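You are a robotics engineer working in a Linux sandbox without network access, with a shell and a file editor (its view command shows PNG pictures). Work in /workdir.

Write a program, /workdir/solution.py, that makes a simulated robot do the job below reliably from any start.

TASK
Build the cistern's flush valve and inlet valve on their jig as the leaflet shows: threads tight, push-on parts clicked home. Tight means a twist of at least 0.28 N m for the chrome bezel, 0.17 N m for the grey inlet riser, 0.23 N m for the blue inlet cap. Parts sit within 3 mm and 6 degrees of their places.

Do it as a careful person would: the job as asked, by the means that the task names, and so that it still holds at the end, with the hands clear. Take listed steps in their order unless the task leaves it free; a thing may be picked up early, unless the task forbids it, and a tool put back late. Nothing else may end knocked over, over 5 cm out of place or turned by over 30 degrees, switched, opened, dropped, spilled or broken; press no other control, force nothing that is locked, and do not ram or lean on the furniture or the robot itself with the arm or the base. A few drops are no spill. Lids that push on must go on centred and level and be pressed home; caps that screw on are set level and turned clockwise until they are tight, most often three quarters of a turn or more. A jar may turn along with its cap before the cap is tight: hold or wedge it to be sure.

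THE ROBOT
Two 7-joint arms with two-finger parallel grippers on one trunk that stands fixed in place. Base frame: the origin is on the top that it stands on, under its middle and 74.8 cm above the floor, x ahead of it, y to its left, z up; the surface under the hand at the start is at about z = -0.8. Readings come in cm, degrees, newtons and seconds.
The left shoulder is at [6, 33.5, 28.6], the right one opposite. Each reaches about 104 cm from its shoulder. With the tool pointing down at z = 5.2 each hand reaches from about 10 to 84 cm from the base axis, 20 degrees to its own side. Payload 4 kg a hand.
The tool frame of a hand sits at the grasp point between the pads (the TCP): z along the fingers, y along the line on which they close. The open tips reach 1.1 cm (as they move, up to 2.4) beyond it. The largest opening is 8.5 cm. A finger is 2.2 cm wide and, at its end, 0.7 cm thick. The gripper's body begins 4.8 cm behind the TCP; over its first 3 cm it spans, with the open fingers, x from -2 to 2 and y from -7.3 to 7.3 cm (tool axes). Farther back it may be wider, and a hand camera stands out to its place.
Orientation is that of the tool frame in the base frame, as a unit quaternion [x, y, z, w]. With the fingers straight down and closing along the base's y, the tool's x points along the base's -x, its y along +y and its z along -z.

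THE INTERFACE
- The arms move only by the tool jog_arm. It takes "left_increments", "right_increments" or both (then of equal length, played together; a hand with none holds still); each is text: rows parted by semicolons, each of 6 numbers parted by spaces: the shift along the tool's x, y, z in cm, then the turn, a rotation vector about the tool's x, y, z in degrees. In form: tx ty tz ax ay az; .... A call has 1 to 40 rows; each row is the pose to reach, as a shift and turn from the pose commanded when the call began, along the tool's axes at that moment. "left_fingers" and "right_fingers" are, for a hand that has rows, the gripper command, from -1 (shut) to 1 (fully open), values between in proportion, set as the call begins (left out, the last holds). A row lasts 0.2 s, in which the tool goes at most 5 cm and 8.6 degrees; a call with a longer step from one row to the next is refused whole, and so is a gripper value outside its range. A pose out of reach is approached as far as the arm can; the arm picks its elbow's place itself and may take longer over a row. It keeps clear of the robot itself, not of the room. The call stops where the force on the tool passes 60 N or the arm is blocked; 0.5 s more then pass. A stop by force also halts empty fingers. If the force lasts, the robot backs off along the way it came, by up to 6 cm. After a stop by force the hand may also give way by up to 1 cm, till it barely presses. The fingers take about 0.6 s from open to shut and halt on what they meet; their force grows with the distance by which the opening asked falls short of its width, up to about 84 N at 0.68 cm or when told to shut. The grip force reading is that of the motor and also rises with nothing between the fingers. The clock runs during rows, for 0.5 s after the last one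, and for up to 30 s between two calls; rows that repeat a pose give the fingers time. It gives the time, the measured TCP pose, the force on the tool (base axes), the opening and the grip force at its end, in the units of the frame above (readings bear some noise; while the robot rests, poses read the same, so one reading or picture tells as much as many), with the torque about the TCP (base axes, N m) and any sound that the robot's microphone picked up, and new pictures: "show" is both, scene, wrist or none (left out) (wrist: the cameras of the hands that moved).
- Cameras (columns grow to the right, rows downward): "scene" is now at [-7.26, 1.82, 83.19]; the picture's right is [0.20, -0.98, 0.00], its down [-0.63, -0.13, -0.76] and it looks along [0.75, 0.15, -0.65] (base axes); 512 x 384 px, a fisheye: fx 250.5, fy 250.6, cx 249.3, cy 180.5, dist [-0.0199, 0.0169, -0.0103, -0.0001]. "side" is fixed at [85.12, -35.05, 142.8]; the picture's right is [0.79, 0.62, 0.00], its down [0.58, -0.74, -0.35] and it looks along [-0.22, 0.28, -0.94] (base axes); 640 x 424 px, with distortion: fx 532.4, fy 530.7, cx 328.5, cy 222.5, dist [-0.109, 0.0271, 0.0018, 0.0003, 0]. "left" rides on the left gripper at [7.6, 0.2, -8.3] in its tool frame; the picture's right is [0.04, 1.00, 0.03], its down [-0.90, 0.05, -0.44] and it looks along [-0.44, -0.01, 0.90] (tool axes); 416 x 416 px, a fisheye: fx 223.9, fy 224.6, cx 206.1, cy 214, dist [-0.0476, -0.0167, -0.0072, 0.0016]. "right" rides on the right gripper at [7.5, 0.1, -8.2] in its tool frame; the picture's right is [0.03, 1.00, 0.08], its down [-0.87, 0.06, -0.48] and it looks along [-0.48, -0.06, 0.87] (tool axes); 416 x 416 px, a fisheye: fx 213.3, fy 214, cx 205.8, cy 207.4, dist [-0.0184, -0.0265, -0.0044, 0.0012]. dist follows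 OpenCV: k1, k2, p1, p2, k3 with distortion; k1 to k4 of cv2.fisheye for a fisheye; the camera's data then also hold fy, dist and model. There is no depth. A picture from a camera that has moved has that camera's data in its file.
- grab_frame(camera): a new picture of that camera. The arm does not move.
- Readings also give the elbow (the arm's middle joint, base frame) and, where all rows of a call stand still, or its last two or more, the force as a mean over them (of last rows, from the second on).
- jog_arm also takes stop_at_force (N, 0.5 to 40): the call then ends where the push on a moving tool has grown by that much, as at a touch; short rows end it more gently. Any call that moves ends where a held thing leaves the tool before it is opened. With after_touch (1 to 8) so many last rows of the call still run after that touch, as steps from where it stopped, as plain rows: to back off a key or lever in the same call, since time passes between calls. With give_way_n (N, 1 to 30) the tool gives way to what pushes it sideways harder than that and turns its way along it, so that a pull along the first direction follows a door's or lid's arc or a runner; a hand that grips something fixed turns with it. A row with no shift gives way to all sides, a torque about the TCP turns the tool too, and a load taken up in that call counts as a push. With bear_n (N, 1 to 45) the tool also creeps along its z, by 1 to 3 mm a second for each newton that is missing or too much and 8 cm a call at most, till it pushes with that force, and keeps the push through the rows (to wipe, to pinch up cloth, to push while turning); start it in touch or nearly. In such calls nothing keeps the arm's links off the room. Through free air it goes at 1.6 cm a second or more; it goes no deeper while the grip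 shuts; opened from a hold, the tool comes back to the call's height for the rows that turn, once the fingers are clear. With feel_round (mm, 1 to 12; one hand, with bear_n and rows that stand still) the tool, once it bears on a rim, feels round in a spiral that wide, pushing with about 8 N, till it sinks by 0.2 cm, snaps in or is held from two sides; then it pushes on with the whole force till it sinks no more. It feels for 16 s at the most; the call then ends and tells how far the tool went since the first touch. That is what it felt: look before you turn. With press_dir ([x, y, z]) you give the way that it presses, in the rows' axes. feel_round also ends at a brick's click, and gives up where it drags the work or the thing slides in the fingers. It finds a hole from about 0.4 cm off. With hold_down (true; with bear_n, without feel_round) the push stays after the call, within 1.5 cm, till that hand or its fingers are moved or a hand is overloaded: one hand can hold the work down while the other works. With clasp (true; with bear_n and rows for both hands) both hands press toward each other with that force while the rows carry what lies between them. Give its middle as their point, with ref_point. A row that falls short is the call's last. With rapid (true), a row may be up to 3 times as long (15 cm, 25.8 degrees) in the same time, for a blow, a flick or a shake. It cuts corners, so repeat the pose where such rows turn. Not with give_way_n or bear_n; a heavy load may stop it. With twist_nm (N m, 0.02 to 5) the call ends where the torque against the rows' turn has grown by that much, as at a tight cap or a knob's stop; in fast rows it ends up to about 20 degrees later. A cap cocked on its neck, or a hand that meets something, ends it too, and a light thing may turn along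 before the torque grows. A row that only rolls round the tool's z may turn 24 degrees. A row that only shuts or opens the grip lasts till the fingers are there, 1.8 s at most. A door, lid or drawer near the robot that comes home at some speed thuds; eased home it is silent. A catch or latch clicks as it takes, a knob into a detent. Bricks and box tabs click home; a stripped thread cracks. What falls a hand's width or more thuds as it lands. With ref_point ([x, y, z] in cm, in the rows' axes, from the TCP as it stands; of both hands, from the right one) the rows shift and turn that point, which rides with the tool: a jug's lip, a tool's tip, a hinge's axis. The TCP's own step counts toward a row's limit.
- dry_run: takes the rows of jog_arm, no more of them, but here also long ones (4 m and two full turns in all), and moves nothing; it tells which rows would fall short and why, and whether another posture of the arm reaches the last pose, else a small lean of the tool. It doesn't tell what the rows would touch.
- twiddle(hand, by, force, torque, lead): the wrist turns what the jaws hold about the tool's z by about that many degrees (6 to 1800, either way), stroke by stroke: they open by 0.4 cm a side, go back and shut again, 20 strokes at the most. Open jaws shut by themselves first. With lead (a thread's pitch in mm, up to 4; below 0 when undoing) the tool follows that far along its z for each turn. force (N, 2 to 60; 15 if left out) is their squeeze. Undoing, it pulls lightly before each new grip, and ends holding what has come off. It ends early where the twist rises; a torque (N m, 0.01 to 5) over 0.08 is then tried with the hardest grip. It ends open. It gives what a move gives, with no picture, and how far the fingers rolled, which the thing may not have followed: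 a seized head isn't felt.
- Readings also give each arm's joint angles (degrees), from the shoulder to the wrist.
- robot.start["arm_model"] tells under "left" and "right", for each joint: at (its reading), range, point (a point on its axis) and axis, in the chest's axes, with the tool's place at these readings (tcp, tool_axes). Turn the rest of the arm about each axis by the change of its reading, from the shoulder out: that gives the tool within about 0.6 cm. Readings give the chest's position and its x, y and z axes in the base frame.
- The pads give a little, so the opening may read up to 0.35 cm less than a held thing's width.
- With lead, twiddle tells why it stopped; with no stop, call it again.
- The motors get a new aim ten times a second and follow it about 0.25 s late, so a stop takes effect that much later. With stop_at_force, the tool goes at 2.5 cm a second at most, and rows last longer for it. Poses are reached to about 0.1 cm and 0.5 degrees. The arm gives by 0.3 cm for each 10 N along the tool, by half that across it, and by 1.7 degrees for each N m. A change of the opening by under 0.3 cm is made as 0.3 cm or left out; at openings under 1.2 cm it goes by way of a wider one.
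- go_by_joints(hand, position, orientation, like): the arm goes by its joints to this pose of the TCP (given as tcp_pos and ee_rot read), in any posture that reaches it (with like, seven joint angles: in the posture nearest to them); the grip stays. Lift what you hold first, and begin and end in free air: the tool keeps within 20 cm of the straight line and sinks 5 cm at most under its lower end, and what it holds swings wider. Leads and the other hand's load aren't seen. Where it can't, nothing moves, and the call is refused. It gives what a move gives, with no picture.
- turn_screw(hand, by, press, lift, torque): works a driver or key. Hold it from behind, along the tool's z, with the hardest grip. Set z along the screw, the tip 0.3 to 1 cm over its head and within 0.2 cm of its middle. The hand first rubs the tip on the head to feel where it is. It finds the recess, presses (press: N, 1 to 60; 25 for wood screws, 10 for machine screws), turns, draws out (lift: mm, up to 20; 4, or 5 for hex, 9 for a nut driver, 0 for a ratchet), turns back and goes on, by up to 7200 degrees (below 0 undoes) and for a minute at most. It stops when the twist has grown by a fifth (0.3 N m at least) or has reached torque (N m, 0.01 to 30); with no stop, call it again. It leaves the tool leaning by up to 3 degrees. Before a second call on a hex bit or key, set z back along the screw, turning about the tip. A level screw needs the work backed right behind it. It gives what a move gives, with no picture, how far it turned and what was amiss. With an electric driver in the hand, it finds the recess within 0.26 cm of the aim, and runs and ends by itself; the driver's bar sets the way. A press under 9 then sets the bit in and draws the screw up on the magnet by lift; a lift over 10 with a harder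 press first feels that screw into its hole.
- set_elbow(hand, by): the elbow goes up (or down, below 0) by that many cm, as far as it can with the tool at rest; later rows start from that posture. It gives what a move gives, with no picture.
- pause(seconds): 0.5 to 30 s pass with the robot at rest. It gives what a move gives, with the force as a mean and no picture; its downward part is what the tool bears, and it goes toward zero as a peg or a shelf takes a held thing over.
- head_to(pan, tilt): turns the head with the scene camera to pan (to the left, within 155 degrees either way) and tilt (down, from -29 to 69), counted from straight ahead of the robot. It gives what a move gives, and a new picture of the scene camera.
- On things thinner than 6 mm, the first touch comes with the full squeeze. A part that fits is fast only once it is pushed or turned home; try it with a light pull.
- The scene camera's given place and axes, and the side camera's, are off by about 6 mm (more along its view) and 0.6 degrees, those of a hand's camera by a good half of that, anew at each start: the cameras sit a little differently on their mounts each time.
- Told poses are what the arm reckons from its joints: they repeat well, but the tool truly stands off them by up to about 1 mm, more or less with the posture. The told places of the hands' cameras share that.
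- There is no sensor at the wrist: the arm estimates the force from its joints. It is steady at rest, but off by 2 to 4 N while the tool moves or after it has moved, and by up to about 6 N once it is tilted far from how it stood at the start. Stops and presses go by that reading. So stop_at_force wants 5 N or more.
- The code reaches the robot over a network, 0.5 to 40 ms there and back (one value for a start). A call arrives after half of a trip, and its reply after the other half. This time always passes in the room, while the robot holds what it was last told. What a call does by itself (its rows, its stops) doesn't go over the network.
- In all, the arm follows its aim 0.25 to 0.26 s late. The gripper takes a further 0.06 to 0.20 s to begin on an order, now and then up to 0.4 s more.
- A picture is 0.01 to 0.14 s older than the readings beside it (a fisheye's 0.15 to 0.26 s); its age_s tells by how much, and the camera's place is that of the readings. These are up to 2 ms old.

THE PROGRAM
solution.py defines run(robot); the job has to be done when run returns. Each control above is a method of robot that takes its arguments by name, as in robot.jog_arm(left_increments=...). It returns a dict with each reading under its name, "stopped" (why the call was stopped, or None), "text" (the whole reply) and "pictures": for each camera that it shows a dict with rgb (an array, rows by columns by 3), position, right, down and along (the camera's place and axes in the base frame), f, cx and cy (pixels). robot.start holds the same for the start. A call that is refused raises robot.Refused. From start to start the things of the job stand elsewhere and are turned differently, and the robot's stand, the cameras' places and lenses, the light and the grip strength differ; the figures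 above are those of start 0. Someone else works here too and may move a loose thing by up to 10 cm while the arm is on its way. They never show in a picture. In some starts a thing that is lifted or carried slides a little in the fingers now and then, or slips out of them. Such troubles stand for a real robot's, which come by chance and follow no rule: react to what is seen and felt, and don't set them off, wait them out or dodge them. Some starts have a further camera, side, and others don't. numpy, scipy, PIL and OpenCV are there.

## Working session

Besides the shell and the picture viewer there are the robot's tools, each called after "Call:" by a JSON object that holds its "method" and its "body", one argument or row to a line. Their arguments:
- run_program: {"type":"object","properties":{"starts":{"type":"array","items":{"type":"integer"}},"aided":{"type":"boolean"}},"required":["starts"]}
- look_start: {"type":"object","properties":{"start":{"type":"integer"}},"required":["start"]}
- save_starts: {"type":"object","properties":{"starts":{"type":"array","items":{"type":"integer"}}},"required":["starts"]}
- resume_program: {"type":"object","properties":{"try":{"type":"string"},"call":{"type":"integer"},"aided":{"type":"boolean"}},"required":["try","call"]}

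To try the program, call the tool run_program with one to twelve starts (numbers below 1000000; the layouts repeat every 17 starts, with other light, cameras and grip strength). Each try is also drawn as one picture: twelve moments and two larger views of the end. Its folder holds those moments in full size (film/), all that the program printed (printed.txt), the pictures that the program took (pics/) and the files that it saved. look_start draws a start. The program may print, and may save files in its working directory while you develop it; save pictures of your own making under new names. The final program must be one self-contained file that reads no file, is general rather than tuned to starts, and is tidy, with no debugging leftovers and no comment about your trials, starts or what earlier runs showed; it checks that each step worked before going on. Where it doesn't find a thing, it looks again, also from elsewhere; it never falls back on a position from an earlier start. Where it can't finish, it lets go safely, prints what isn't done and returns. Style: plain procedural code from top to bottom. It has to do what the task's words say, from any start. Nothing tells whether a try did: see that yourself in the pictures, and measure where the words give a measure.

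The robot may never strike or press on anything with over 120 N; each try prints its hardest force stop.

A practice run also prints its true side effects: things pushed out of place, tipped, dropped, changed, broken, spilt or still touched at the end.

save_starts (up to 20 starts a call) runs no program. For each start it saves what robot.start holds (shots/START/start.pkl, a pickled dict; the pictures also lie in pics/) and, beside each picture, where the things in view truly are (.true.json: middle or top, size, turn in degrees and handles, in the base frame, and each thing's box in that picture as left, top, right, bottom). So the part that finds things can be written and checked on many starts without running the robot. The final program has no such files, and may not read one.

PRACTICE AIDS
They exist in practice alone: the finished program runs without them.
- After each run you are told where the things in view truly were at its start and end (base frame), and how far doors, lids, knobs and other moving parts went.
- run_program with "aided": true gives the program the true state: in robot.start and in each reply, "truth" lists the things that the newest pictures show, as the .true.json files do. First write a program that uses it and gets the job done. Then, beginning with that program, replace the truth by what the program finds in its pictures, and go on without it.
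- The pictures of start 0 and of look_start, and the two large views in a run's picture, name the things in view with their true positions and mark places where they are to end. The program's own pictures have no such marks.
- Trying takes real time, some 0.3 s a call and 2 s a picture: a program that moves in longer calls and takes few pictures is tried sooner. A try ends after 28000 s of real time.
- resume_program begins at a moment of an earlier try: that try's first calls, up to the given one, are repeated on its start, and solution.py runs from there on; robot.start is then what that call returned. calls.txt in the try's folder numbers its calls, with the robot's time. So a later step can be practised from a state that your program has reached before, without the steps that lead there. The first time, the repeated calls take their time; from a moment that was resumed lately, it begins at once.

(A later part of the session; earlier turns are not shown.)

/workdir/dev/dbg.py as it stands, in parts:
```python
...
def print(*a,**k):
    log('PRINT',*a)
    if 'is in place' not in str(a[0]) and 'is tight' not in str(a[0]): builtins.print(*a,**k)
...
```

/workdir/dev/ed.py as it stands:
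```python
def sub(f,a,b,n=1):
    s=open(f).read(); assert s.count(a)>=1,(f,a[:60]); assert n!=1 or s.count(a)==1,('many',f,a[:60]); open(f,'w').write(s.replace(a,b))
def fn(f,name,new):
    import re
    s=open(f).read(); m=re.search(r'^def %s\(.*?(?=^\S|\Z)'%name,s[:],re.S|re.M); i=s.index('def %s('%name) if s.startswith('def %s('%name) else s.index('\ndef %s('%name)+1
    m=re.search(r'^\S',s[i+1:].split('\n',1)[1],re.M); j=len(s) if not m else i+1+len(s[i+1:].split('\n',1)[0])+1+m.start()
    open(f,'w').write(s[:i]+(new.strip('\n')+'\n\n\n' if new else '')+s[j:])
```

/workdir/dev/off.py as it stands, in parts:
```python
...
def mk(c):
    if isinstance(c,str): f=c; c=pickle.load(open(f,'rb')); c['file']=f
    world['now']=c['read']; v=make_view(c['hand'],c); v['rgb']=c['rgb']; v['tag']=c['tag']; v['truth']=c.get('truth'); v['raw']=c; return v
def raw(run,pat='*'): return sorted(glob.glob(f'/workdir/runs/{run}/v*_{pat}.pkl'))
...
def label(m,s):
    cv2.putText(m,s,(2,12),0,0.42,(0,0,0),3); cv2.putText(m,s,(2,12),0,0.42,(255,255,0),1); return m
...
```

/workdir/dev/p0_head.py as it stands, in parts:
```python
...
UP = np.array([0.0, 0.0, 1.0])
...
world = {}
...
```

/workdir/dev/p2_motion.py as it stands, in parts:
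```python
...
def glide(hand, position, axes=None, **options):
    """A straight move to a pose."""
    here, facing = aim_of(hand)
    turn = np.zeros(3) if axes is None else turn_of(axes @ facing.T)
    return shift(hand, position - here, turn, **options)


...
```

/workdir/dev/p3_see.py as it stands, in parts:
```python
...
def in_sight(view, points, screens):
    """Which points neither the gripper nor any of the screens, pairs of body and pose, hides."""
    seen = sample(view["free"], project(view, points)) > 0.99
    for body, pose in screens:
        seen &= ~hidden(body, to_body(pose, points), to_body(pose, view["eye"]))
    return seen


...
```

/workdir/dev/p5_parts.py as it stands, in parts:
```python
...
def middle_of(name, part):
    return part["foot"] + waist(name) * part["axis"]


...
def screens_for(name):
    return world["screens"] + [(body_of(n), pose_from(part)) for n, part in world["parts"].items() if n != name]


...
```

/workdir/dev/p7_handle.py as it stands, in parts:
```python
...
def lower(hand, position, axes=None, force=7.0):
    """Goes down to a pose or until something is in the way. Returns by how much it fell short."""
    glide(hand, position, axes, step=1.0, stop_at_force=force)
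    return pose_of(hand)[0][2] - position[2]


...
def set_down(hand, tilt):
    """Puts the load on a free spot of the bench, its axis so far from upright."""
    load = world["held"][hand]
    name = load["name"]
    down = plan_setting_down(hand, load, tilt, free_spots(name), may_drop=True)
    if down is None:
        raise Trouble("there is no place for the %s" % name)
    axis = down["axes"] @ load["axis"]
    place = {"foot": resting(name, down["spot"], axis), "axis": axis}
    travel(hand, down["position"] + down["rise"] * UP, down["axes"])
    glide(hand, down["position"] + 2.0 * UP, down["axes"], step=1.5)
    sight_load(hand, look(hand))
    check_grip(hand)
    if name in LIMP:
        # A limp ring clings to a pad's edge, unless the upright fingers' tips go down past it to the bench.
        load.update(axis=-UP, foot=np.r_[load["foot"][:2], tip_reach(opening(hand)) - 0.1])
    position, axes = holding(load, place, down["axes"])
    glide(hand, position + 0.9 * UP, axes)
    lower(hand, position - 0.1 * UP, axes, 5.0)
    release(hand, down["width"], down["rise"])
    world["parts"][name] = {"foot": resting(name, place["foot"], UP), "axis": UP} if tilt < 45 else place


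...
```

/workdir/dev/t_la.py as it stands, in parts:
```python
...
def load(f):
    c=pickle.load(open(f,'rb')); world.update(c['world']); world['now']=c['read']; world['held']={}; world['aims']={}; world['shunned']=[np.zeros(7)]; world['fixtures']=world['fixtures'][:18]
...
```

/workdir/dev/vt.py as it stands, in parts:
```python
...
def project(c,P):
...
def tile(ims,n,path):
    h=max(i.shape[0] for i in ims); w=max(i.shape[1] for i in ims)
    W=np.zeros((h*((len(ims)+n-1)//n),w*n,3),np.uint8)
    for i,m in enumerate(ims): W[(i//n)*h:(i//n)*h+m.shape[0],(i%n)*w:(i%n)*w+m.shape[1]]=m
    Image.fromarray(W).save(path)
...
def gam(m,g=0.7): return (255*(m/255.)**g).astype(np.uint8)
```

```bash
cd /workdir/dev; export OMP_NUM_THREADS=1 OPENBLAS_NUM_THREADS=1; cat > t_y1.py <<'E'
exec(open('off.py').read())
fs=raw('074_start1030')
ims=[]
for k in (38,39):
    c=pickle.load(open(fs[k],'rb')); ims.append(label(cv2.resize(gam(c['rgb'][170:400,110:340],0.7),None,fx=2.5,fy=2.5,interpolation=cv2.INTER_CUBIC),os.path.basename(fs[k])))
cv2.imwrite('/tmp/t.png',np.hstack(ims)[...,::-1])
E
python3 t_y1.py; cat p0b_shapes.py; cat p8_mount.py
```

```text
# ---------------------------------------------------------------- the things' shapes

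# Each part as a stack of rings from its foot up: (low, high, inner radius, outer radius).
# All things share one size factor, which is measured on the jig.
RINGS = {
    "gasket": [(0, 0.7, 2.2, 2.87)],
    "seat": [(0, 3.0, 1.0, 1.75), (3.0, 3.8, 1.0, 2.9), (3.8, 4.4, 2.08, 2.4)],
    "seal": [(0, 0.7, 1.05, 1.97)],
    "tube": [(0, 1.6, 0.65, 0.95), (1.6, 1.9, 0.65, 1.7), (1.9, 10.4, 0.65, 0.95)],
    "float": [(0, 0.15, 1.08, 1.9), (0.15, 3.42, 1.08, 2.05), (3.42, 3.6, 1.08, 1.9)],
    "tower": [(0, 10.0, 2.5, 2.9), (10.0, 10.6, 1.05, 2.9), (10.6, 11.6, 1.05, 1.8)],
    "bezel": [(0, 1.0, 1.85, 2.33), (1.0, 1.3, 0.42, 2.33), (1.3, 1.6, 0.42, 2.7), (1.6, 2.2, 2.38, 2.7)],
    "ring": [(0, 1.5, 1.07, 2.22)],
    "button": [(0, 2.5, 0, 0.32), (2.5, 4.8, 0, 0.97), (4.8, 5.0, 0, 0.82)],
    "riser": [(0, 1.2, 0.7, 1.0), (1.2, 2.2, 0.7, 1.55), (2.2, 5.7, 0.7, 1.0), (5.7, 6.35, 0.7, 1.55),
              (6.35, 13.2, 0.7, 1.0)],
    "cup": [(0, 0.15, 1.2, 2.37), (0.15, 3.8, 1.2, 2.55), (3.8, 4.0, 1.2, 2.37)],
    "filter": [(0, 1.8, 0, 0.62), (1.8, 2.7, 0, 0.98), (2.7, 3.3, 0, 0.26)],
    "diaphragm": [(0, 0.8, 0.34, 0.96)],
    "cap": [(0, 2.8, 1.1, 1.67), (2.8, 3.08, 0, 1.67), (3.08, 3.3, 0, 1.53)],
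}

# The jig in its own frame: x from the flush boss to the inlet boss, y toward the leaflet.
# Rings are (x, y, low, high, inner, outer), boxes (x, y, low, high, half length, half width).
FLUSH_X, INLET_X = -4.5, 5.0
JIG = {"rings": [(FLUSH_X, 0, 0.8, 3.33, 1.85, 2.98), (FLUSH_X, 0, 3.33, 3.77, 1.85, 2.07),
                 (INLET_X, 0, 0.8, 3.33, 1.13, 1.87)],
       "boxes": [(0, 0, 0, 0.8, 9.0, 4.9)]}
RACK = {"rings": [], "boxes": [(0, 0, 0, 3.25, 6.35, 2.3), (0, 0, 0, 0.2, 8.7, 1.1)]}
SHEET = {"rings": [], "boxes": [(0, 15.2, -0.3, 0, 21.0, 15.2)]}
# Half the length and half the depth of the bench's top, round the jig.
BENCH = np.array([66.0, 43.0])
# The fully open fingers' pads as the camera sees them, along the tool's y, z and x.
PADS = {"rings": [], "boxes": [(side * 4.64, -0.87, -1.1, 1.07, 0.29, 1.71) for side in (-1, 1)]}


def shape(name):
    return np.array(RINGS[name], float) * world["scale"]


def length(name):
    return shape(name)[-1, 1]


def body_of(name):
    return {"rings": [(0, 0) + ring for ring in RINGS[name]], "boxes": []}


# ---------------------------------------------------------------- mounting

# The parts that click home, with the openings at which the finger tips can press on their top rims.
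CLICKING = {"seat": 3.8, "tower": 2.1, "ring": 2.8}

# The parts that screw on: how far over its home each one's thread takes, the twist (N m) that it needs,
# and the grip force with which it is turned.
THREADS = {"bezel": (0.55, 0.28, 24.0), "riser": (0.55, 0.17, 48.0), "cap": (0.5, 0.23, 50.0)}
SWEEP, TURN_STEP = 150, 25

# With these parts the finger tips land on a rim so far over the home, and the part drops the rest.
TIPS_LAND = {"gasket": 0.35, "seal": 0.6, "button": 0.65}

# These parts bear on the seal, which creases under a push too light to feel, so they go no lower than this
# over their homes. The tube has to touch the seal as it is let go, or it may bounce out.
LOWEST = {"tube": -0.16, "float": 0.6}


def proud(name):
    """How far over its home the part comes to rest before it is fastened."""
    return THREADS[name][0] if name in THREADS else 0.1 * (name in CLICKING)


def open_catches():
    """How many catches of the mounted parts have not been heard to click, or have sprung again."""
    return max(0, sum(name in CLICKING for name in world["mounted"]) - world["clicks"])


def stack_on(boss):
    """The boss with all that is built on it, as a body whose origin is under the boss."""
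    rings = [(0,) + ring[1:] for ring in JIG["rings"] if ring[0] == boss]
    rings += [(0, 0, low + HOMES[name][1], high + HOMES[name][1], inner, outer)
              for name in world["mounted"] if HOMES[name][0] == boss for low, high, inner, outer in RINGS[name]]
    return {"rings": rings, "boxes": []}


def sight_home(name, view, screens):
    """Where the part's home is in this view, going by the top of the stack that it goes on."""
    boss, height = HOMES[name]
    stack = stack_on(boss)
    top = max(ring[3] for ring in stack["rings"])
    stack["rings"] = [ring for ring in stack["rings"] if ring[3] > top - 4.0]
    pose = (from_body(world["jig"], [boss, 0, 0]), np.eye(3), world["scale"])
    pose = fit([view], stack, pose, (0.15, 0.15, 0.01, 0, 0, 0, 0), screens, reaches=(5, 4, 3, 2, 1.5))
    return {"foot": from_body(pose, [0, 0, height]), "axis": UP, "score": edge_score([view], stack, pose, screens)}


def insert(hand, position, axes, entry):
    """Lowers the load into its home. Where it lands on a rim instead, it is lifted and tried a little aside.

    The tries spread farther along the tool's x, where the camera is less sure.
    The squeezed diaphragm may bind halfway down its short pin; that will do, for the cap takes it the rest.
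    """
    offsets = [0.125 * ((a - 0.4) * level(0) + b * level(60)) for a in range(-5, 6) for b in range(-5, 6)]
    offsets.sort(key=lambda offset: np.hypot(offset[0] + 0.07, 1.4 * offset[1]))
    name = world["held"][hand]["name"]
    stages = ((entry - 0.5, 0.15), (1.0, 0.3), (LOWEST.get(name, -0.6), 0.15))
    glide(hand, position + (entry + 0.4) * UP, axes, step=1.5)
    for count, offset in enumerate(offsets[:32]):
        glide(hand, np.r_[(position + axes @ offset)[:2], aim_of(hand)[0][2]])
        if all(creep(hand, position[2] + height, step) for height, step in stages):
            if name in LOWEST:
                return
            raise Trouble("it finds no seat")
        slack = min(0.22 + 0.015 * count, 0.38) if name == "diaphragm" else 0.38
        if pose_of(hand)[0][2] < position[2] + slack:
            return
        back_off(hand, pose_of(hand)[0][2] + 0.25)
    raise Trouble("it does not go in")


def sight_tube(views, with_float):
    """The mounted tube's place. It stands loose on the soft seal, so it may lean."""
    flange, body = RINGS["tube"][1], body_of("tube")
    rider = [(0, 0, low + flange[1], high + flange[1], inner, outer) for low, high, inner, outer in RINGS["float"]]
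    body["rings"] = body["rings"][2:] + (rider if with_float else body["rings"][1:2])
    stub, screens = flange[0] * world["scale"], world["screens"]
    pivot = home_of("tube")["foot"] + stub * UP
    axes = [UP] + [unit(UP + slope * level(way)) for slope in (0.07, 0.14, 0.21) for way in range(0, 360, 30)]
    poses = [fit(views, body, pose_from({"foot": pivot - stub * axis, "axis": axis}), (0.1, 0.1, 0.05, 2, 2, 0, 0),
                 screens, pivot=pivot) for axis in axes]
    foot, frame, _ = max(poses, key=lambda pose: edge_score(views, body, pose, screens))
    return {"foot": foot, "axis": frame[:, 2]}


def at_home(name, views, above):
    """The part's place if the views show it so far above its home, by outline and colour. Or None.

    The tube, and the float on it, may still lean; that is mended later.
    The bare boss has much the gasket's outline, so the gasket has to show its colour all round.
    """
    screens, body, home = screens_for(name), body_of(name), home_of(name)
    if name in ("tube", "float"):
        home = sight_tube(views, name == "float")
        home["foot"] += (HOMES[name][1] - HOMES["tube"][1]) * world["scale"] * home["axis"]
    home["foot"] += above * UP
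    pose = fit(views, body, pose_from(home), (0.15, 0.15, 0.1, 1.5, 1.5, 0, 0), screens)
    part = {"foot": pose[0], "axis": pose[1][:, 2]}
    shown = colour_share(name, part, views, [view["free"] for view in views])
    share = colour_share(name, part, views, [likeness(view, name) for view in views]) / max(shown, 0.3)
    part["score"] = edge_score(views, body, pose, screens) * (share > 0.8 if name == "gasket" else min(1, 2.5 * share))
    centred = np.linalg.norm(pose[0] - home["foot"]) < 0.45 and angle_between(part["axis"], home["axis"]) < 6
    return part if centred and part["score"] > 0.27 else None


def settle_gasket(hand, rim):
    """Helps a gasket home that clings to a finger or lies askew. At rim, the finger tips touch the boss.

    The shut fingers are dipped into the boss, which strips the gasket off; then they nudge it to the middle.
    """
    above, axes = aim_of(hand)
    for _ in range(2):
        part = at_home("gasket", [look(hand)], 0.0)
        if part and part["score"] > 0.55:
            return
        glide(hand, rim + 1.0 * UP, width=0.3, step=1.5, hold=2)
        creep(hand, rim[2] - 0.9, 0.3)
        glide(hand, rim + 0.2 * UP)
        set_fingers(hand, 1.3)
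        for way in range(0, 720, 90):
            glide(hand, rim + 0.2 * UP + (shape("gasket")[0, 2] - 1.62) * axes @ level(way))
        glide(hand, rim + 0.2 * UP)
        glide(hand, above, step=1.5)


def put_in(hand):
    """Takes the load to its home and lets it go there."""
    load = world["held"][hand]
    name, down = load["name"], plan_mounting(hand, load)
    if down is None:
        raise Trouble("the hand cannot take it to the jig as it holds it")
    travel(hand, down["position"] + down["rise"] * UP, down["axes"])
    view = look(hand)
    sight_load(hand, view)
    check_grip(hand)
    home = sight_home(name, view, [(body_of(name), pose_from(held_part(hand)))])
    position, axes = holding(load, home, down["axes"])
    above = proud(name) + TIPS_LAND.get(name, 0.0)
    position += above * UP
    if name == "bezel":
        # Held firmly as its thread takes, the bezel would lever the tower off its catch.
        glide(hand, position + 1.1 * UP, axes, step=1.5)
        creep(hand, position[2] + 0.3)
    else:
        insert(hand, position, axes, entry_height(name) - above)
        position = pose_of(hand)[0]
        back_off(hand, position[2] + 0.15 * (name == "gasket"))
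    release(hand, down["width"], 4.5)
    if name == "gasket":
        settle_gasket(hand, position)
    set_fingers(hand, 8.5)
    if not at_home(name, [look(hand)], proud(name)):
        raise Trouble("it does not sit as it should")
    world["parts"][name] = home_of(name)
    world["mounted"].append(name)
    draw_back()


def go_over(name, width, tips, sweep=0):
    """Takes a hand over a mounted part. Returns it and its pose with the finger tips so far over the part's foot.

    From there the wrist has room to turn clockwise by the sweep.
    """
    foot, rise = home_of(name)["foot"], length(name) - tips + 3.5
    load, plans = {"name": name, "width": width}, []
    for hand in HANDS:
        solids = [solid for solid in obstacles(hand) if np.linalg.norm((solid[0] - foot)[:2]) > 1]
        strokes = [stroke(hand, foot + (tips + tip_reach(width)) * UP, tool_axes(heading), rise, load, solids)
                   for heading in range(0, 360, 15)]
        for i in range(24):
            passed = [strokes[i - k] for k in range(sweep // 15 + 1)]
            if all(passed) and passed[0]["joints"][6] * world["arms"][hand]["sense"][6] < 160 - sweep:
                effort = np.abs(passed[0]["joints"] - joints_of(hand))
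                score = min(map(score_of, passed)) - effort[:6].max() / 100 - effort[6] / 900
                plans.append(dict(passed[0], score=score))
    if not plans:
        raise Trouble("no hand gets over it")
    hand, position, axes = (max(plans, key=score_of)[key] for key in ("hand", "position", "axes"))
    set_fingers(hand, 8.5)
    travel(hand, position + rise * UP, axes)
    return hand, position + sight_home(name, look(hand), ())["foot"] - foot, axes


def settle_seal():
    """Sees by its patch of colour that the seal lies in the middle of the seat.

    With one side on the rim, its other side catches in the bore; then it is pinched crosswise and lifted in.
    """
    width = 2 * shape("seal")[0, 3]
    hand, position, axes = go_over("seal", width, TIPS_LAND["seal"] + 0.05, SWEEP)
    view, grid = look(hand), plane_grid(position, 3.5, 0.1, home_of("seal")["foot"][2] + length("seal"))
    patch = grid[plane_map([view], [likeness(view, "seal")], grid) > 0.2]
    if len(patch) < 200:
        world["mounted"].remove("seal")
        raise Trouble("it is not in the seat")
    offset = (patch.mean(axis=0) - position) * [1, 1, 0]
    if np.linalg.norm(offset) > 0.3:
        axes = max(about("z", -np.arange(SWEEP)) @ axes, key=lambda way: abs(way[:, 0] @ offset))
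        glide(hand, position + offset + 2.0 * UP, axes, width=width + 1.8)
        glide(hand, position + offset, step=1.0)
        set_fingers(hand, width - GRIPS["seal"][3])
        for stop in (offset + 0.6 * UP, 0.6 * UP, 0.1 * UP):
            glide(hand, position + stop)
        for clearance in (0.3, 1.8):
            set_fingers(hand, width + clearance)
        raise Trouble("it lay askew and is checked again")


def straighten_tube():
    """Sees that the tube stands upright. If it leans, it is lifted a little, which lets the seal spring back flat."""
    width = 2 * shape("tube")[-1, 3]
    for limit in (2.5, 3.2, 4.0):
        hand, position, axes = go_over("tube", width, 7.0 * world["scale"], SWEEP)
        axis = sight_tube([look(hand)], "float" in world["mounted"])["axis"]
        if angle_between(axis, UP) < limit:
            return
        glide(hand, position, max(about("z", -np.arange(SWEEP)) @ axes, key=lambda way: abs(way[:, 1] @ axis)))
        for clearance in (2.0, 1.0, -1.0):
            set_fingers(hand, width + clearance)
        glide(hand, position + 0.7 * UP, step=0.4, hold=5)
        creep(hand, position[2])
        for fingers in (width + 0.6, 8.5):
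            set_fingers(hand, fingers)
        draw_back()
    raise Trouble("the tube leans")


def bear_down(hand, position, axes, free, depth):
    """Aims deeper against what the tool rests on. The arm gives sideways, too; this keeps the push straight."""
    here, facing = pose_of(hand)
    aside = (0.7 * (position - here) + 0.025 * (force_on(hand) - free)) * [1, 1, 0]
    return shift(hand, aside - depth * UP, 0.7 * turn_of(axes @ facing.T))


def push_until_click(hand, position, axes, free):
    for _ in range(26):
        enough = not open_catches() or (force_on(hand) - free)[2] > 50
        if enough or bear_down(hand, position, axes, free, 0.2)["stopped"]:
            break


def press(name):
    """Presses on the part's rim with the finger tips, harder and harder, until all catches have clicked."""
    width = CLICKING[name] * world["scale"]
    hand, position, axes = go_over(name, width, length(name))
    glide(hand, position + 2.0 * UP, axes, width=width, hold=2)
    glide(hand, position + 0.6 * UP, axes)
    free = force_on(hand)
    if creep(hand, position[2] - 0.8):
        raise Trouble("the fingers do not meet it")
    push_until_click(hand, position, axes, free)
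    glide(hand, position + 0.8 * UP, axes, step=0.5)
    draw_back()


def push_tower():
    """Pushes the tower home by its wall, for a push on the parts on top of it does not close its catch."""
    width = 2 * shape("tower")[0, 3]
    hand, position, axes = go_over("tower", width, 8.0 * world["scale"])
    glide(hand, position, axes, width=width + 1.0, step=1.5)
    free = force_on(hand)
    set_fingers(hand, width - 1.0)
    push_until_click(hand, *pose_of(hand), free)
    shift(hand, 0.9 * (pose_of(hand)[0] - aim_of(hand)[0]))
    set_fingers(hand, width + 1.0)
    draw_back()


def take_off_ring():
    """Lays the ring aside to be turned over: it looks alike from both sides, but clicks only the right way up."""
    print("The ring does not click, so it is turned over.")
    radius, tips = np.array(GRIPS["ring"][:2]) * world["scale"]
    hand, position, axes = go_over("ring", 2 * radius, tips + proud("ring"))
    glide(hand, position, axes, width=2 * radius + 1.0, step=1.5)
    set_fingers(hand, 2 * radius - GRIPS["ring"][3])
    world["mounted"].remove("ring")
    world["held"][hand] = dict(in_tool(world["parts"].pop("ring"), position, axes), name="ring", width=2 * radius)
    draw_back()
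    set_down(hand, 0)
    world["parts"]["ring"] = other_way_up("ring", world["parts"]["ring"])


def turn_once(hand, free, width, on_tower):
    """Turns what the fingers grip by one sweep, or until it resists, and opens them. Returns the twist at the end.

    A pull or a slight side load springs the tower's catch, so there the hand pushes lightly and gives way sideways.
    """
    gripped, clockwise = pose_of(hand), world["arms"][hand]["sense"] * np.eye(7)[6]
    for depth in (0.2,) if on_tower else (0.3, 0.25):
        bear_down(hand, *gripped, free, depth)
    idle = twist_on(hand)
    for _ in range(SWEEP // TURN_STEP):
        position, axes = aim_of(hand)
        if on_tower:
            position = np.r_[pose_of(hand)[0][:2], position[2]]
        go_joints(hand, posture_for(hand, position, axes) + TURN_STEP * clockwise)
        lag = turn_of(pose_of(hand)[1] @ aim_of(hand)[1].T)[2]
        if lag > 1.1 or twist_on(hand) - idle > 0.45 or open_catches():
            break
    shift(hand, 0.4 * (pose_of(hand)[0] - aim_of(hand)[0]))
    twist = twist_on(hand)
    set_fingers(hand, width)
    return twist - twist_on(hand)


def screw(name):
    """Turns the part clockwise, stroke by stroke. Returns whether it has borne well over the twist that it needs.

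    The grip is so light that the pads slip before the thread can suffer. It grows while they slip too early.
    """
    (radius, tips), (_, needed, grip) = np.array(GRIPS[name][:2]) * world["scale"], THREADS[name]
    hand, position, axes = go_over(name, 2 * radius, tips + proud(name) / 2, SWEEP)
    glide(hand, position, axes, width=2 * radius + 1.0, step=1.5)
    squeeze, twists, tight = 0.55, [0.0] * 4, False
    while len(twists) < 20 and not tight and not open_catches():
        go_joints(hand, posture_for(hand, position, axes))
        free = force_on(hand)
        set_fingers(hand, 2 * radius - squeeze)
        if abs(opening(hand) - 2 * radius) > 0.45 or grip_force(hand) < 5.0:
            set_fingers(hand, 2 * radius + 1.0)
            raise Trouble("the fingers do not hold it")
        position += 0.02 * (force_on(hand) - free) * [1, 1, 0]
        gripped_with = grip_force(hand)
        twists.append(turn_once(hand, free, 2 * radius + 1.0, name == "bezel"))
        tight = twists[-1] > 2 * needed + 0.05 or sorted(twists)[-4] > 1.15 * needed + 0.02
        if min(twists[-2:]) > 0.12 or len(twists) > 14:
            grip *= 1.35
        squeeze = min(1.3, squeeze + (grip - gripped_with) / 130)
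    draw_back()
    if tight:
        print("The %s is tight: it has borne %.2f N m." % (name, max(twists)))
    return tight


def fasten(name):
    """Clicks a mounted part home or screws it tight, as it needs. A catch that has sprung is closed again."""
    if name == "seal":
        settle_seal()
    if open_catches() and name in CLICKING:
        press(name)
    if open_catches() and "tower" in world["mounted"]:
        push_tower()
    if open_catches() and name == "ring":
        take_off_ring()
    if not open_catches() and name in THREADS and not screw(name):
        raise Trouble("it is not tight yet")
    if open_catches():
        raise Trouble("a catch has not clicked home yet")
    if name in THREADS and not at_home(name, [look(world["retreat"][0])], 0.0):
        world["mounted"].remove(name)
        raise Trouble("it does not sit as it should after the turning")
```

View /tmp/t.png

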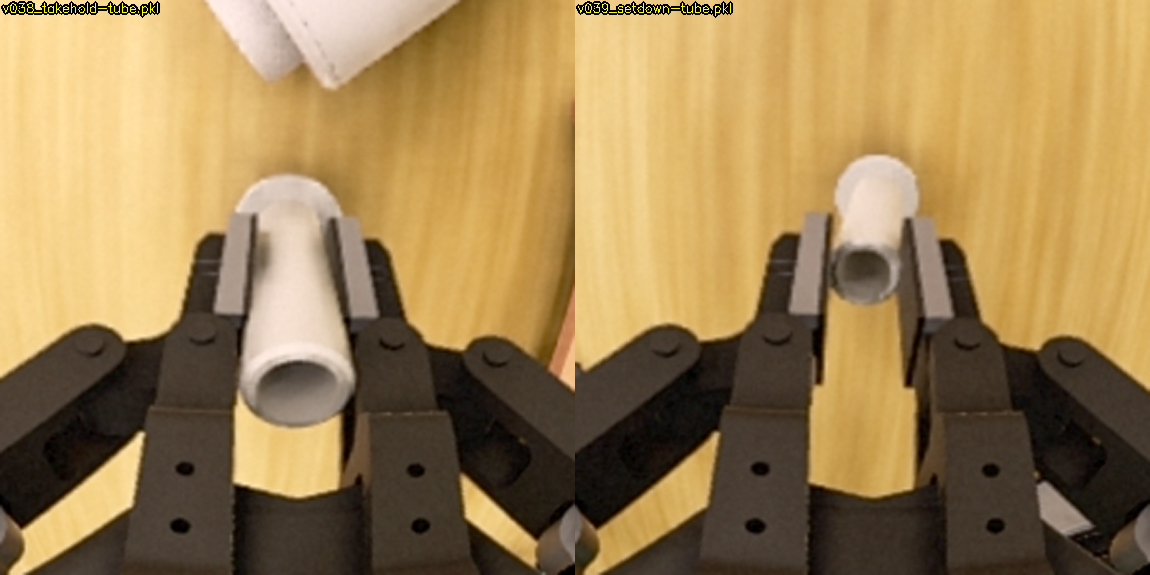

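```bash
cd /workdir/dev; export OMP_NUM_THREADS=1 OPENBLAS_NUM_THREADS=1; mkdir -p bak74; cp p[0-9]*.py bak74/; python3 - <<'E'
exec(open('ed.py').read())
sub('p7_handle.py','''    """Puts the load on a free spot of the bench, its axis so far from upright."""''','''    """Puts the load on a free spot of the bench, its axis so far from upright.

    All the way down the hand feels for the bench, which a load that has slid in the fingers meets early.
    """''')
sub('p7_handle.py','''    glide(hand, down["position"] + 2.0 * UP, down["axes"], step=1.5)
    sight_load''','''    lower(hand, down["position"] + 2.0 * UP, down["axes"])
    sight_load''')
sub('p7_handle.py','''    glide(hand, position + 0.9 * UP, axes)
    lower''','''    lower(hand, position + 0.9 * UP, axes)
    lower''')
E
cat p5_parts.py; grep -E "PRINT|sight filter" ../runs/074_start1067/log.txt | head -40 | cut -c1-150
```

```text
# ---------------------------------------------------------------- finding the parts

# Ranges of log brightness, red over green and green over blue, in light that shows the bench as WOOD.
WOOD = np.array([5.07, 0.16, 0.35])
TINTS = {
    "gasket": [(0, 4.1), (-0.05, 0.3), (-0.05, 0.7)],
    "seat": [(4.4, 5.1), (-0.05, 0.1), (-0.05, 0.12)],
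    "seal": [(4, 4.9), (0.7, 2), (-0.7, 0.85)],
    "tube": [(4.8, 6), (0, 0.13), (0, 0.26)],
    "float": [(3.6, 5), (-1, -0.15), (-1, -0.2)],
    "tower": [(4.8, 6), (0, 0.13), (0, 0.26)],
    "bezel": [(4.4, 6), (-0.05, 0.13), (-0.05, 0.26)],
    "ring": [(4.1, 5.4), (-2, -0.25), (-0.1, 0.3)],
    "button": [(3.8, 5.3), (-1, -0.2), (0.3, 2)],
    "riser": [(4.3, 5), (0, 0.12), (0, 0.18)],
    "cup": [(0, 4.3), (-0.05, 0.2), (-0.05, 0.35)],
    "filter": [(4.1, 5.3), (0, 0.32), (0.55, 3)],
    "diaphragm": [(3.9, 5), (0.42, 0.9), (0.35, 3)],
    "cap": [(3.8, 5), (-1, -0.15), (-1, -0.25)],
}

# How far the axis is from upright when a part lies on its side; the limp gasket never does.
LYING = {"seat": 69, "seal": 90, "tube": 95, "float": 90, "tower": 90, "bezel": 80, "ring": 90, "button": 90,
         "riser": 92, "cup": 90, "filter": 78, "diaphragm": 90, "cap": 90}
STEMMED = ("tube", "button", "riser", "filter")

# From close by, a cap on its head shows all the edges of an upright one; the bezel's reflections fake edges.
UPSIDE_DOWN_ODDS = {"cap": 1.05, "bezel": 0.75}

# The most distinct parts are sought first, so that later ones are not mistaken for them.
SEARCH_ORDER = ("seal", "ring", "float", "cap", "button", "cup", "seat", "tube", "tower", "riser", "diaphragm",
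                "filter", "gasket", "bezel")


def score_of(part):
    return part["score"]


def either_way_up(name):
    return len(RINGS[name]) == 1


def other_way_up(name, part):
    return dict(part, foot=part["foot"] + length(name) * part["axis"], axis=-part["axis"])


def flesh(name, axis):
    """Points spread through the thick sections of the part with this axis, counted from its foot."""
    rings, k = shape(name)[shape(name)[:, 3] > 0.8], np.arange(36)
    low, high, inner, outer = rings[k % len(rings)].T
    radius, along = 0.35 * inner + 0.65 * outer, low + (high - low) * (0.1 + 0.8 * (k * 0.29 % 1))
    return np.c_[radius * np.cos(2.4 * k), radius * np.sin(2.4 * k), along] @ swing(UP, axis).T


def waist(name):
    """The height of the middle of the part's bulk."""
    low, high, _, outer = shape(name).T
    return np.average((low + high) / 2, weights=(high - low) * outer ** 2)


def middle_of(name, part):
    return part["foot"] + waist(name) * part["axis"]


def likeness(view, name):
    """For each pixel, from 0 to 1, how much it has the part's colour rather than the bench's."""
    wood = tint(world["wood"][view["hand"]])
    colour = tint(blur(view["log"], 0.6))
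    unlike_wood = 1 - np.exp(-(((colour - wood) / np.float32([0.7, 0.12, 0.15])) ** 2).sum(axis=2))
    # What tinges the bench may be the light, which tinges the part too, or the wood itself.
    casts = np.float32((wood - WOOD) * [[1, 0.5, 0.6], [1, 0.1, 0.1]])
    low, high = np.float32(TINTS[name]).T
    excess = colour - np.clip(colour, low + casts.min(axis=0), high + casts.max(axis=0))
    return unlike_wood * np.exp(-((excess / np.float32([0.2, 0.08, 0.1])) ** 2).sum(axis=2))


def stands_over(body, pose, spots):
    return np.all(np.abs(to_body(pose, spots))[..., :2] < body["boxes"][0][4:], axis=-1)


def on_rack(spots):
    return sum(stands_over(RACK, rack, spots) for rack in world["racks"]) > 0


def resting(name, spots, axis):
    """The foot of a part that rests with its middle over these spots: on the bench, the jig's plate or a rack."""
    rings = shape(name)
    lowest = (rings[:, :2] * axis[2] - rings[:, 3:] * np.hypot(axis[0], axis[1])).min()
    shelf = RACK["boxes"][0][3] * world["scale"]
    if axis[2] > 0.99 and name in STEMMED:
        shelf -= rings[0, 1]
    ground = JIG["boxes"][0][3] * world["scale"] * stands_over(JIG, world["jig"], spots)
    ground = ground + shelf * on_rack(spots)
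    feet = spots - waist(name) * axis
    feet[..., 2] = world["bench"] + ground - lowest
    return feet


def within_bench(spots):
    """How far the spots lie within the bench's edges."""
    origin, axes, _ = world["jig"]
    return (BENCH - np.abs((spots - origin) @ axes)[..., :2]).min(axis=-1)


def on_open_bench(spots):
    """Which spots are on the bench and under neither the leaflet nor the robot.

    The bench's rim, where the room beyond it is misleading, counts only after repeated trouble.
    """
    sheet, rim = world["screens"][1][1], 3.0 * (len(world["shunned"]) < 2)
    from_sheet = (spots - sheet[0]) @ about("z", bearing(sheet[1][:, 0])) / sheet[2]
    free = (within_bench(spots) > rim) & ((np.abs(from_sheet[..., 0]) > 21) | (from_sheet[..., 1] < 0))
    for hand in HANDS:
        free &= np.abs(spots - world["arms"][hand]["shoulder"])[..., :2].max(axis=-1) > 6
    return free & (np.hypot(spots[..., 0], spots[..., 1]) > 6)


def screens_for(name):
    return world["screens"] + [(body_of(n), pose_from(part)) for n, part in world["parts"].items() if n != name]


def best_views(views, point, screens, count):
    clear = [view for view in views if in_sight(view, point[None], screens)[0]]
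    return sorted(clear, key=lambda view: np.linalg.norm(view["eye"] - point))[:count]


def rim_map(views, grid, cell, radius):
    """For each point of a level grid, how clearly the views show a circle of this radius round it."""
    total, count = 0.0, 0.5
    for view in views:
        pixels = project(view, grid)
        flat = blur(sample(view["log"], pixels), 0.7)
        dx, dy = cv2.Sobel(flat, cv2.CV_32F, 1, 0) / 8, cv2.Sobel(flat, cv2.CV_32F, 0, 1) / 8
        xx, yy, xy = (np.einsum("ijk,ijk->ij", a, b) for a, b in ((dx, dx), (dy, dy), (dx, dy)))
        seen = sample(view["free"], pixels)
        total, count = total + seen / (xx + yy + 0.035 ** 2) * np.array([xx - yy, 2 * xy]), count + seen
    x, y, _ = np.moveaxis(plane_grid((0, 0), cell * (radius // cell + 3), cell, 0), 2, 0)
    ring = np.exp(-((np.hypot(x, y) - radius) / cell) ** 2)
    ring /= ring.sum() * (x * x + y * y + 1e-6)
    return sum(cv2.filter2D(field / count, -1, ring * way) for field, way in zip(total, (x * x - y * y, 2 * x * y)))


def standing_places(name, views, images, middle, half, axis):
    """Places with the axis straight up or down at which the part's widest rim shows."""
    rings = shape(name)
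    radius, along = max((r, z * axis[2]) for low, high, _, r in rings for z in (low, high))
    if name in ("tube", "riser") and axis[2] > 0:
        radius, along = rings[-1, 3], length(name)
    feet = resting(name, plane_grid(middle, half, 0.25, 0), axis).astype(np.float32)
    rims = feet + np.float32(along * UP)
    colour = blur(plane_map(views, images, rims[::2, ::2]), 1.4 * radius)
    score = rim_map(views, rims, 0.25, radius) * np.minimum(0.05 + cv2.resize(colour, rims.shape[1::-1]), 0.25)
    return [{"foot": feet[peak].astype(float), "axis": axis} for peak in peaks(score * on_open_bench(feet), 4, 12)]


def lying_places(name, views, images, middle, half, screens):
    """Places on its side, round the patches of its colour, at which the part's outline shows."""
    tilt, radius, found = np.radians(LYING[name]), shape(name)[:, 3].max(), []
    axes = [level(yaw) * np.sin(tilt) + UP * np.cos(tilt) for yaw in range(0, 180 if either_way_up(name) else 360, 12)]
    grid = middle_of(name, {"foot": resting(name, plane_grid(middle, half, 0.5, 0), axes[0]), "axis": axes[0]})
    colour = plane_map(views, images, grid)
    patches = (blur(colour, 1.2 * radius) - 0.8 * blur(colour, 4 * radius)) * on_open_bench(grid)
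    for peak in peaks(patches, 8, 8):
        near = best_views(views, grid[peak], screens, 3)
        if not near or patches[peak] < 0.3 * patches.max():
            continue
        spots = plane_grid(grid[peak], 0.6 + length(name) / 5, 0.25, 0).reshape(-1, 3)
        for axis in axes:
            feet = resting(name, spots, axis)
            central = {"foot": feet[len(feet) // 2], "axis": axis}
            matches = []
            for view in near:
                points, _, normals = seen_edges(view, body_of(name), pose_from(central), screens, 5.0)
                matches.append(edge_match(view, project(view, points + (feet - central["foot"])[:, None]), normals))
            scores = np.hstack(matches).sum(axis=1) / (np.hstack(matches).shape[1] + 5)
            best = np.argsort(-scores)[:30]
            scores = scores[best] * plane_map(views, images, feet[best, None] + flesh(name, axis)).mean(axis=1)
            found.append({"foot": feet[best[np.argmax(scores)]], "axis": axis, "score": scores.max()})
    return sorted(found, key=score_of)[-10:]


def settle(name, part, views, screens, spread=0.4):
    """The resting part's place moved onto the edges in the views, with a score from 0 to 1."""
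    middle = middle_of(name, part)
    lying = abs(part["axis"][2]) < 0.9
    reach = np.clip(spread * views[0]["focal"][0] / np.linalg.norm(views[0]["eye"] - middle), 2.5, 8)
    pose = fit(views, body_of(name), pose_from(part), (spread, spread, 0.03, 0, 0, 10 * lying, 0), screens,
               pivot=middle, reaches=(reach, 0.8 * reach, 0.5 * reach + 1, 2, 1.5))
    return {"foot": pose[0], "axis": pose[1][:, 2], "score": edge_score(views, body_of(name), pose, screens)}


def colour_share(name, part, views, images):
    return plane_map(views, images, part["foot"] + flesh(name, part["axis"])).mean()


def overlap(name, part, screens):
    """The share of the part that would be inside something else."""
    points = part["foot"] + flesh(name, part["axis"])
    solids = [solid for body, pose in screens if body != RACK for solid in solids_of(body, pose)]
    return np.mean(gaps(np.c_[points, np.zeros(len(points))], solids).min(axis=0) < 0)


def rate(name, place, views, images, screens):
    """A place settled on the views and scored by outline and colour."""
    near = best_views(views, middle_of(name, place), screens, 8 if name == "tower" else 4)
    if not near or overlap(name, place, screens) > 0.12:
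        return dict(place, score=0.0)
    part = settle(name, place, near, screens)
    share = colour_share(name, part, views, images) + 0.15 * (name == "bezel")
    part["score"] *= min(0.15 + 3 * share, 0.7 + 0.4 * share) * max(0.0, 1 - 3 * overlap(name, part, screens))
    if name == "diaphragm" and on_rack(part["foot"]):
        # The holes in the orange racks look much like it.
        part["score"] *= 0.65
    part["score"] *= bool(on_open_bench(middle_of(name, part)) and best_views(near, middle_of(name, part), screens, 1))
    return part


def variants(name, part, views):
    """Places nearby for which this one may have been mistaken."""
    foot, axis = part["foot"], part["axis"]
    if abs(axis[2]) > 0.9:
        places = [{"foot": foot + 0.5 * level(way), "axis": axis} for way in (0, 90, 180, 270)]
        if name in STEMMED and on_rack(foot) and len(views) > 2:
            places.append({"foot": foot + 0.7 * UP, "axis": axis})
        return places
    places = [{"foot": foot + by * axis * [1, 1, 0], "axis": axis} for by in (-1, -0.5, 0.5, 1)]
    return places + [{"foot": foot + (length(name) + by) * axis * [1, 1, 0], "axis": axis * [-1, -1, 1]}
                     for by in (-1, 0, 1) if not either_way_up(name)]


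def polish(name, part, views, images, screens):
    for _ in range(3):
        best = max((rate(name, place, views, images, screens) for place in variants(name, part, views)), key=score_of)
        if best["score"] < part["score"] + 0.01:
            break
        part = best
    return part


def right_way_round(tower, views):
    """The lying tower with its neck, which has few edges, at that end where the views show less of the bench."""
    shoulder, top, inner, _ = shape("tower")[-1]
    neck = np.array([inner * level(way) + (top - 0.3) * UP for way in range(0, 360, 30)])
    wood = [bare_wood(view) for view in views]
    reverse = dict(tower, foot=tower["foot"] + shoulder * tower["axis"], axis=-tower["axis"])
    return min(tower, reverse, key=lambda p: plane_map(views, wood, p["foot"] + neck @ swing(UP, p["axis"]).T).sum())


def search(name, views, middle, half, but=None):
    """The part's likeliest place within half of middle, but for one spot: standing, lying or upside down. Or None."""
    images, screens, best = [likeness(view, name) for view in views], screens_for(name), {"score": 0.22}
    ways = [(UP, 1.0)] + [(None, 0.95)] * (name in LYING)
    ways += [(-UP, UPSIDE_DOWN_ODDS.get(name, 0.9) - 0.12 * (half > 20))] * (not either_way_up(name))
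    for axis, odds in ways:
        if best["score"] > 0.55 and odds < 1:
            continue
        if axis is None:
            places = lying_places(name, views, images, middle, half, screens)
        else:
            places = standing_places(name, views, images, middle, half, axis)
        places = [place for place in places if but is None or np.linalg.norm(middle_of(name, place) - but) > 3]
        rated = sorted((rate(name, place, views, images, screens) for place in places), key=score_of, reverse=True)
        for rank, part in enumerate(rated[:5]):
            if rank < 2 and part["score"] > 0.5 * best["score"] or axis is UP and best["score"] < 0.5:
                part = polish(name, part, views, images, screens)
                best = max(best, dict(part, score=odds * part["score"]), key=score_of)
    if "foot" not in best:
        return None
    return right_way_round(best, views) if name == "tower" and abs(best["axis"][2]) < 0.5 else best


PRINT At the filter: the filter is not to be seen.
PRINT At the filter: the filter is not to be seen.
PRINT At the filter: no hand can get at the filter.
PRINT At the filter: the filter is not to be seen.
PRINT The gasket is in place.
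PRINT The seat is in place.
PRINT The seal is in place.
PRINT The tube is in place.
PRINT The float is in place.
PRINT At the tower: the tower slipped out of the fingers.
PRINT At the tower: the tower slipped out of the fingers.
PRINT The tower is in place.
PRINT The bezel is tight: it has borne 1.06 N m.
PRINT The bezel is in place.
PRINT The ring is in place.
PRINT The button is in place.
PRINT The riser is tight: it has borne 0.51 N m.
PRINT The riser is in place.
PRINT The cup is in place.
PRINT At the filter: no hand can get at the filter.
PRINT At the filter: the filter is not to be seen.
 sight filter [ 0.08  0.02 -0.  ] [-0.1  -0.97  0.21] score 0.52
 sight filter [ 0.05 -0.01  0.  ] [0. 0. 1.] score 0.61
PRINT The filter is in place.
PRINT At the diaphragm: the diaphragm lies otherwise than it seemed.
PRINT The diaphragm is in place.
PRINT The cap is tight: it has borne 0.64 N m.
PRINT The cap is in place.
```

```bash
cd /workdir/dev; export OMP_NUM_THREADS=1 OPENBLAS_NUM_THREADS=1; ls ../runs/074_start1067 | grep "^v" | sed -n '1,102p;183,215p' | tr '\n' ' '; cat > t_y2.py <<'E'
exec(open('off.py').read())
fs=raw('074_start1067')
k=[i for i,f in enumerate(fs) if 'takehold-filter' in f][0]
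c=pickle.load(open(fs[k],'rb')); T=c['world']['parts']['filter']; print(k,T)
pickle.dump(T,open('/tmp/T.pkl','wb'))
ims=[]
for i in list(range(0,100)):
    c=pickle.load(open(fs[max(i,18)],'rb')); world.update(c['world']); v=mk(fs[i])
    m=middle_of('filter',T)
    if in_sight(v,m[None],screens_for('filter'))[0] and np.linalg.norm(v['eye']-m)<50:
        px=project(v,m[None])[0]; M=np.array([[4,0,80-4*px[0]],[0,4,80-4*px[1]]])
        ims.append(label(cv2.warpAffine(v['rgb'],M,(160,160),flags=cv2.INTER_CUBIC).copy(),'%d %.0f'%(i,np.linalg.norm(v['eye']-m))))
cv2.imwrite('/tmp/t.png',tile(ims,9)[...,::-1])
E
python3 t_y2.py; cat vt.py | head -30
```

```text
v000_overview-.pkl v001_overview-.pkl v002_overview-.pkl v003_overview-.pkl v004_overview-.pkl v005_overview-.pkl v006_overview-.pkl v007_overview-.pkl v008_closeups-.pkl v009_closeups-.pkl v010_closeups-.pkl v011_closeups-.pkl v012_closeups-.pkl v013_closeups-.pkl v014_closeups-.pkl v015_closeups-.pkl v016_closeups-.pkl v017_closeups-.pkl v018_closeups-filter.pkl v019_closeups-filter.pkl v020_closeups-filter.pkl v021_overview-filter.pkl v022_overview-filter.pkl v023_overview-filter.pkl v024_overview-filter.pkl v025_overview-filter.pkl v026_overview-filter.pkl v027_overview-filter.pkl v028_overview-filter.pkl v029_closeups-filter.pkl v030_closeups-filter.pkl v031_closeups-filter.pkl v032_closeups-filter.pkl v033_closeups-filter.pkl v034_overview-filter.pkl v035_overview-filter.pkl v036_overview-filter.pkl v037_overview-filter.pkl v038_overview-filter.pkl v039_overview-filter.pkl v040_overview-filter.pkl v041_overview-filter.pkl v042_closeups-filter.pkl v043_closeups-filter.pkl v044_closeups-filter.pkl v045_closeups-filter.pkl v046_closeups-filter.pkl v047_closeups-filter.pkl v048_overview-filter.pkl v049_overview-filter.pkl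 v050_overview-filter.pkl v051_overview-filter.pkl v052_overview-filter.pkl v053_overview-filter.pkl v054_overview-filter.pkl v055_overview-filter.pkl v056_closeups-filter.pkl v057_closeups-filter.pkl v058_closeups-filter.pkl v059_closeups-filter.pkl v060_closeups-filter.pkl v061_closeups-filter.pkl v062_overview-filter.pkl v063_overview-filter.pkl v064_overview-filter.pkl v065_overview-filter.pkl v066_overview-filter.pkl v067_overview-filter.pkl v068_overview-filter.pkl v069_overview-filter.pkl v070_closeups-filter.pkl v071_closeups-filter.pkl v072_closeups-filter.pkl v073_closeups-filter.pkl v074_closeups-filter.pkl v075_overview-filter.pkl v076_overview-filter.pkl v077_overview-filter.pkl v078_overview-filter.pkl v079_overview-filter.pkl v080_overview-filter.pkl v081_overview-filter.pkl v082_overview-filter.pkl v083_closeups-filter.pkl v084_closeups-filter.pkl v085_closeups-filter.pkl v086_closeups-filter.pkl v087_closeups-filter.pkl v088_closeups-filter.pkl v089_overview-filter.pkl v090_overview-filter.pkl v091_overview-filter.pkl v092_overview-filter.pkl v093_overview-filter.pkl v094_overview-filter.pkl v095_overview-filter.pkl v096_overview-filter.pkl v097_closeups-filter.pkl v098_closeups-filter.pkl v099_closeups-filter.pkl v100_takehold-gasket.pkl v101_takehold-gasket.pkl v182_putin-cup.pkl v183_closeups-filter.pkl v184_closeups-filter.pkl v185_closeups-filter.pkl v186_overview-filter.pkl v187_overview-filter.pkl v188_overview-filter.pkl v189_overview-filter.pkl v190_overview-filter.pkl v191_overview-filter.pkl v192_overview-filter.pkl v193_overview-filter.pkl v194_closeups-filter.pkl v195_closeups-filter.pkl v196_closeups-filter.pkl v197_closeups-filter.pkl v198_closeups-filter.pkl v199_closeups-filter.pkl v200_overview-filter.pkl v201_overview-filter.pkl v202_overview-filter.pkl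 v203_overview-filter.pkl v204_overview-filter.pkl v205_overview-filter.pkl v206_overview-filter.pkl v207_overview-filter.pkl v208_closeups-filter.pkl v209_closeups-filter.pkl v210_closeups-filter.pkl v211_takehold-filter.pkl v212_takehold-filter.pkl v213_setdown-filter.pkl v214_takehold-filter.pkl 211 {'foot': array([15.96, -7.16,  0.15]), 'axis': array([-0.07, -0.98,  0.21]), 'score': np.float64(0.3710113450925643)}
import numpy as np, cv2, json, glob
from PIL import Image
def load(p):
    c=json.load(open(p.replace('.png','.json')))
    for k in ('position','right','down','along','dist'): c[k]=np.array(c[k],float)
    c['rgb']=np.array(Image.open(p).convert('RGB')); return c
def project(c,P):
    d=np.asarray(P,float)-c['position']
    x,y,z=d@c['right'],d@c['down'],d@c['along']
    k=c['dist']
    if c['model']=='fisheye':
        r=np.hypot(x,y)+1e-9; t=np.arctan2(r,z); t2=t*t
        td=t*(1+t2*(k[0]+t2*(k[1]+t2*(k[2]+t2*k[3]))))
        td=np.where(t>1.25,10,td)
        u,v=x*td/r,y*td/r
    else:
        a,b=x/z,y/z; r2=a*a+b*b; g=1+r2*(k[0]+r2*(k[1]+r2*k[4]))
        u=a*g+2*k[2]*a*b+k[3]*(r2+2*a*a); v=b*g+k[2]*(r2+2*b*b)+2*k[3]*a*b
    return np.stack([c['f']*u+c['cx'],c['fy']*v+c['cy']],-1)
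def plane(c,o,ex,ey,w,h,s):
    U,V=np.meshgrid((np.arange(int(w*s))-w*s/2)/s,(np.arange(int(h*s))-h*s/2)/s)
    P=np.asarray(o)+U[...,None]*np.asarray(ex)+V[...,None]*np.asarray(ey)
    uv=project(c,P).astype(np.float32)
    return cv2.remap(c['rgb'],uv[...,0],uv[...,1],cv2.INTER_CUBIC)
def tile(ims,n,path):
    h=max(i.shape[0] for i in ims); w=max(i.shape[1] for i in ims)
    W=np.zeros((h*((len(ims)+n-1)//n),w*n,3),np.uint8)
    for i,m in enumerate(ims): W[(i//n)*h:(i//n)*h+m.shape[0],(i%n)*w:(i%n)*w+m.shape[1]]=m
    Image.fromarray(W).save(path)
import pickleTraceback (most recent call last):
  File "/workdir/dev/t_y2.py", line 13, in <module>
    cv2.imwrite('/tmp/t.png',tile(ims,9)[...,::-1])
                             ~~~~^^^^^^^
TypeError: tile() missing 1 required positional argument: 'path'
```

View /tmp/t.png

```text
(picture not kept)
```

```bash
cd /workdir/dev; export OMP_NUM_THREADS=1 OPENBLAS_NUM_THREADS=1; sed -i "s#^cv2.imwrite.*#tile(ims,9,'/tmp/t.png')#" t_y2.py; sed -i 's/range(0,100))/range(0,100))+list(range(183,212))/' t_y2.py; python3 t_y2.py
```

```text
211 {'foot': array([15.96, -7.16,  0.15]), 'axis': array([-0.07, -0.98,  0.21]), 'score': np.float64(0.3710113450925643)}
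```

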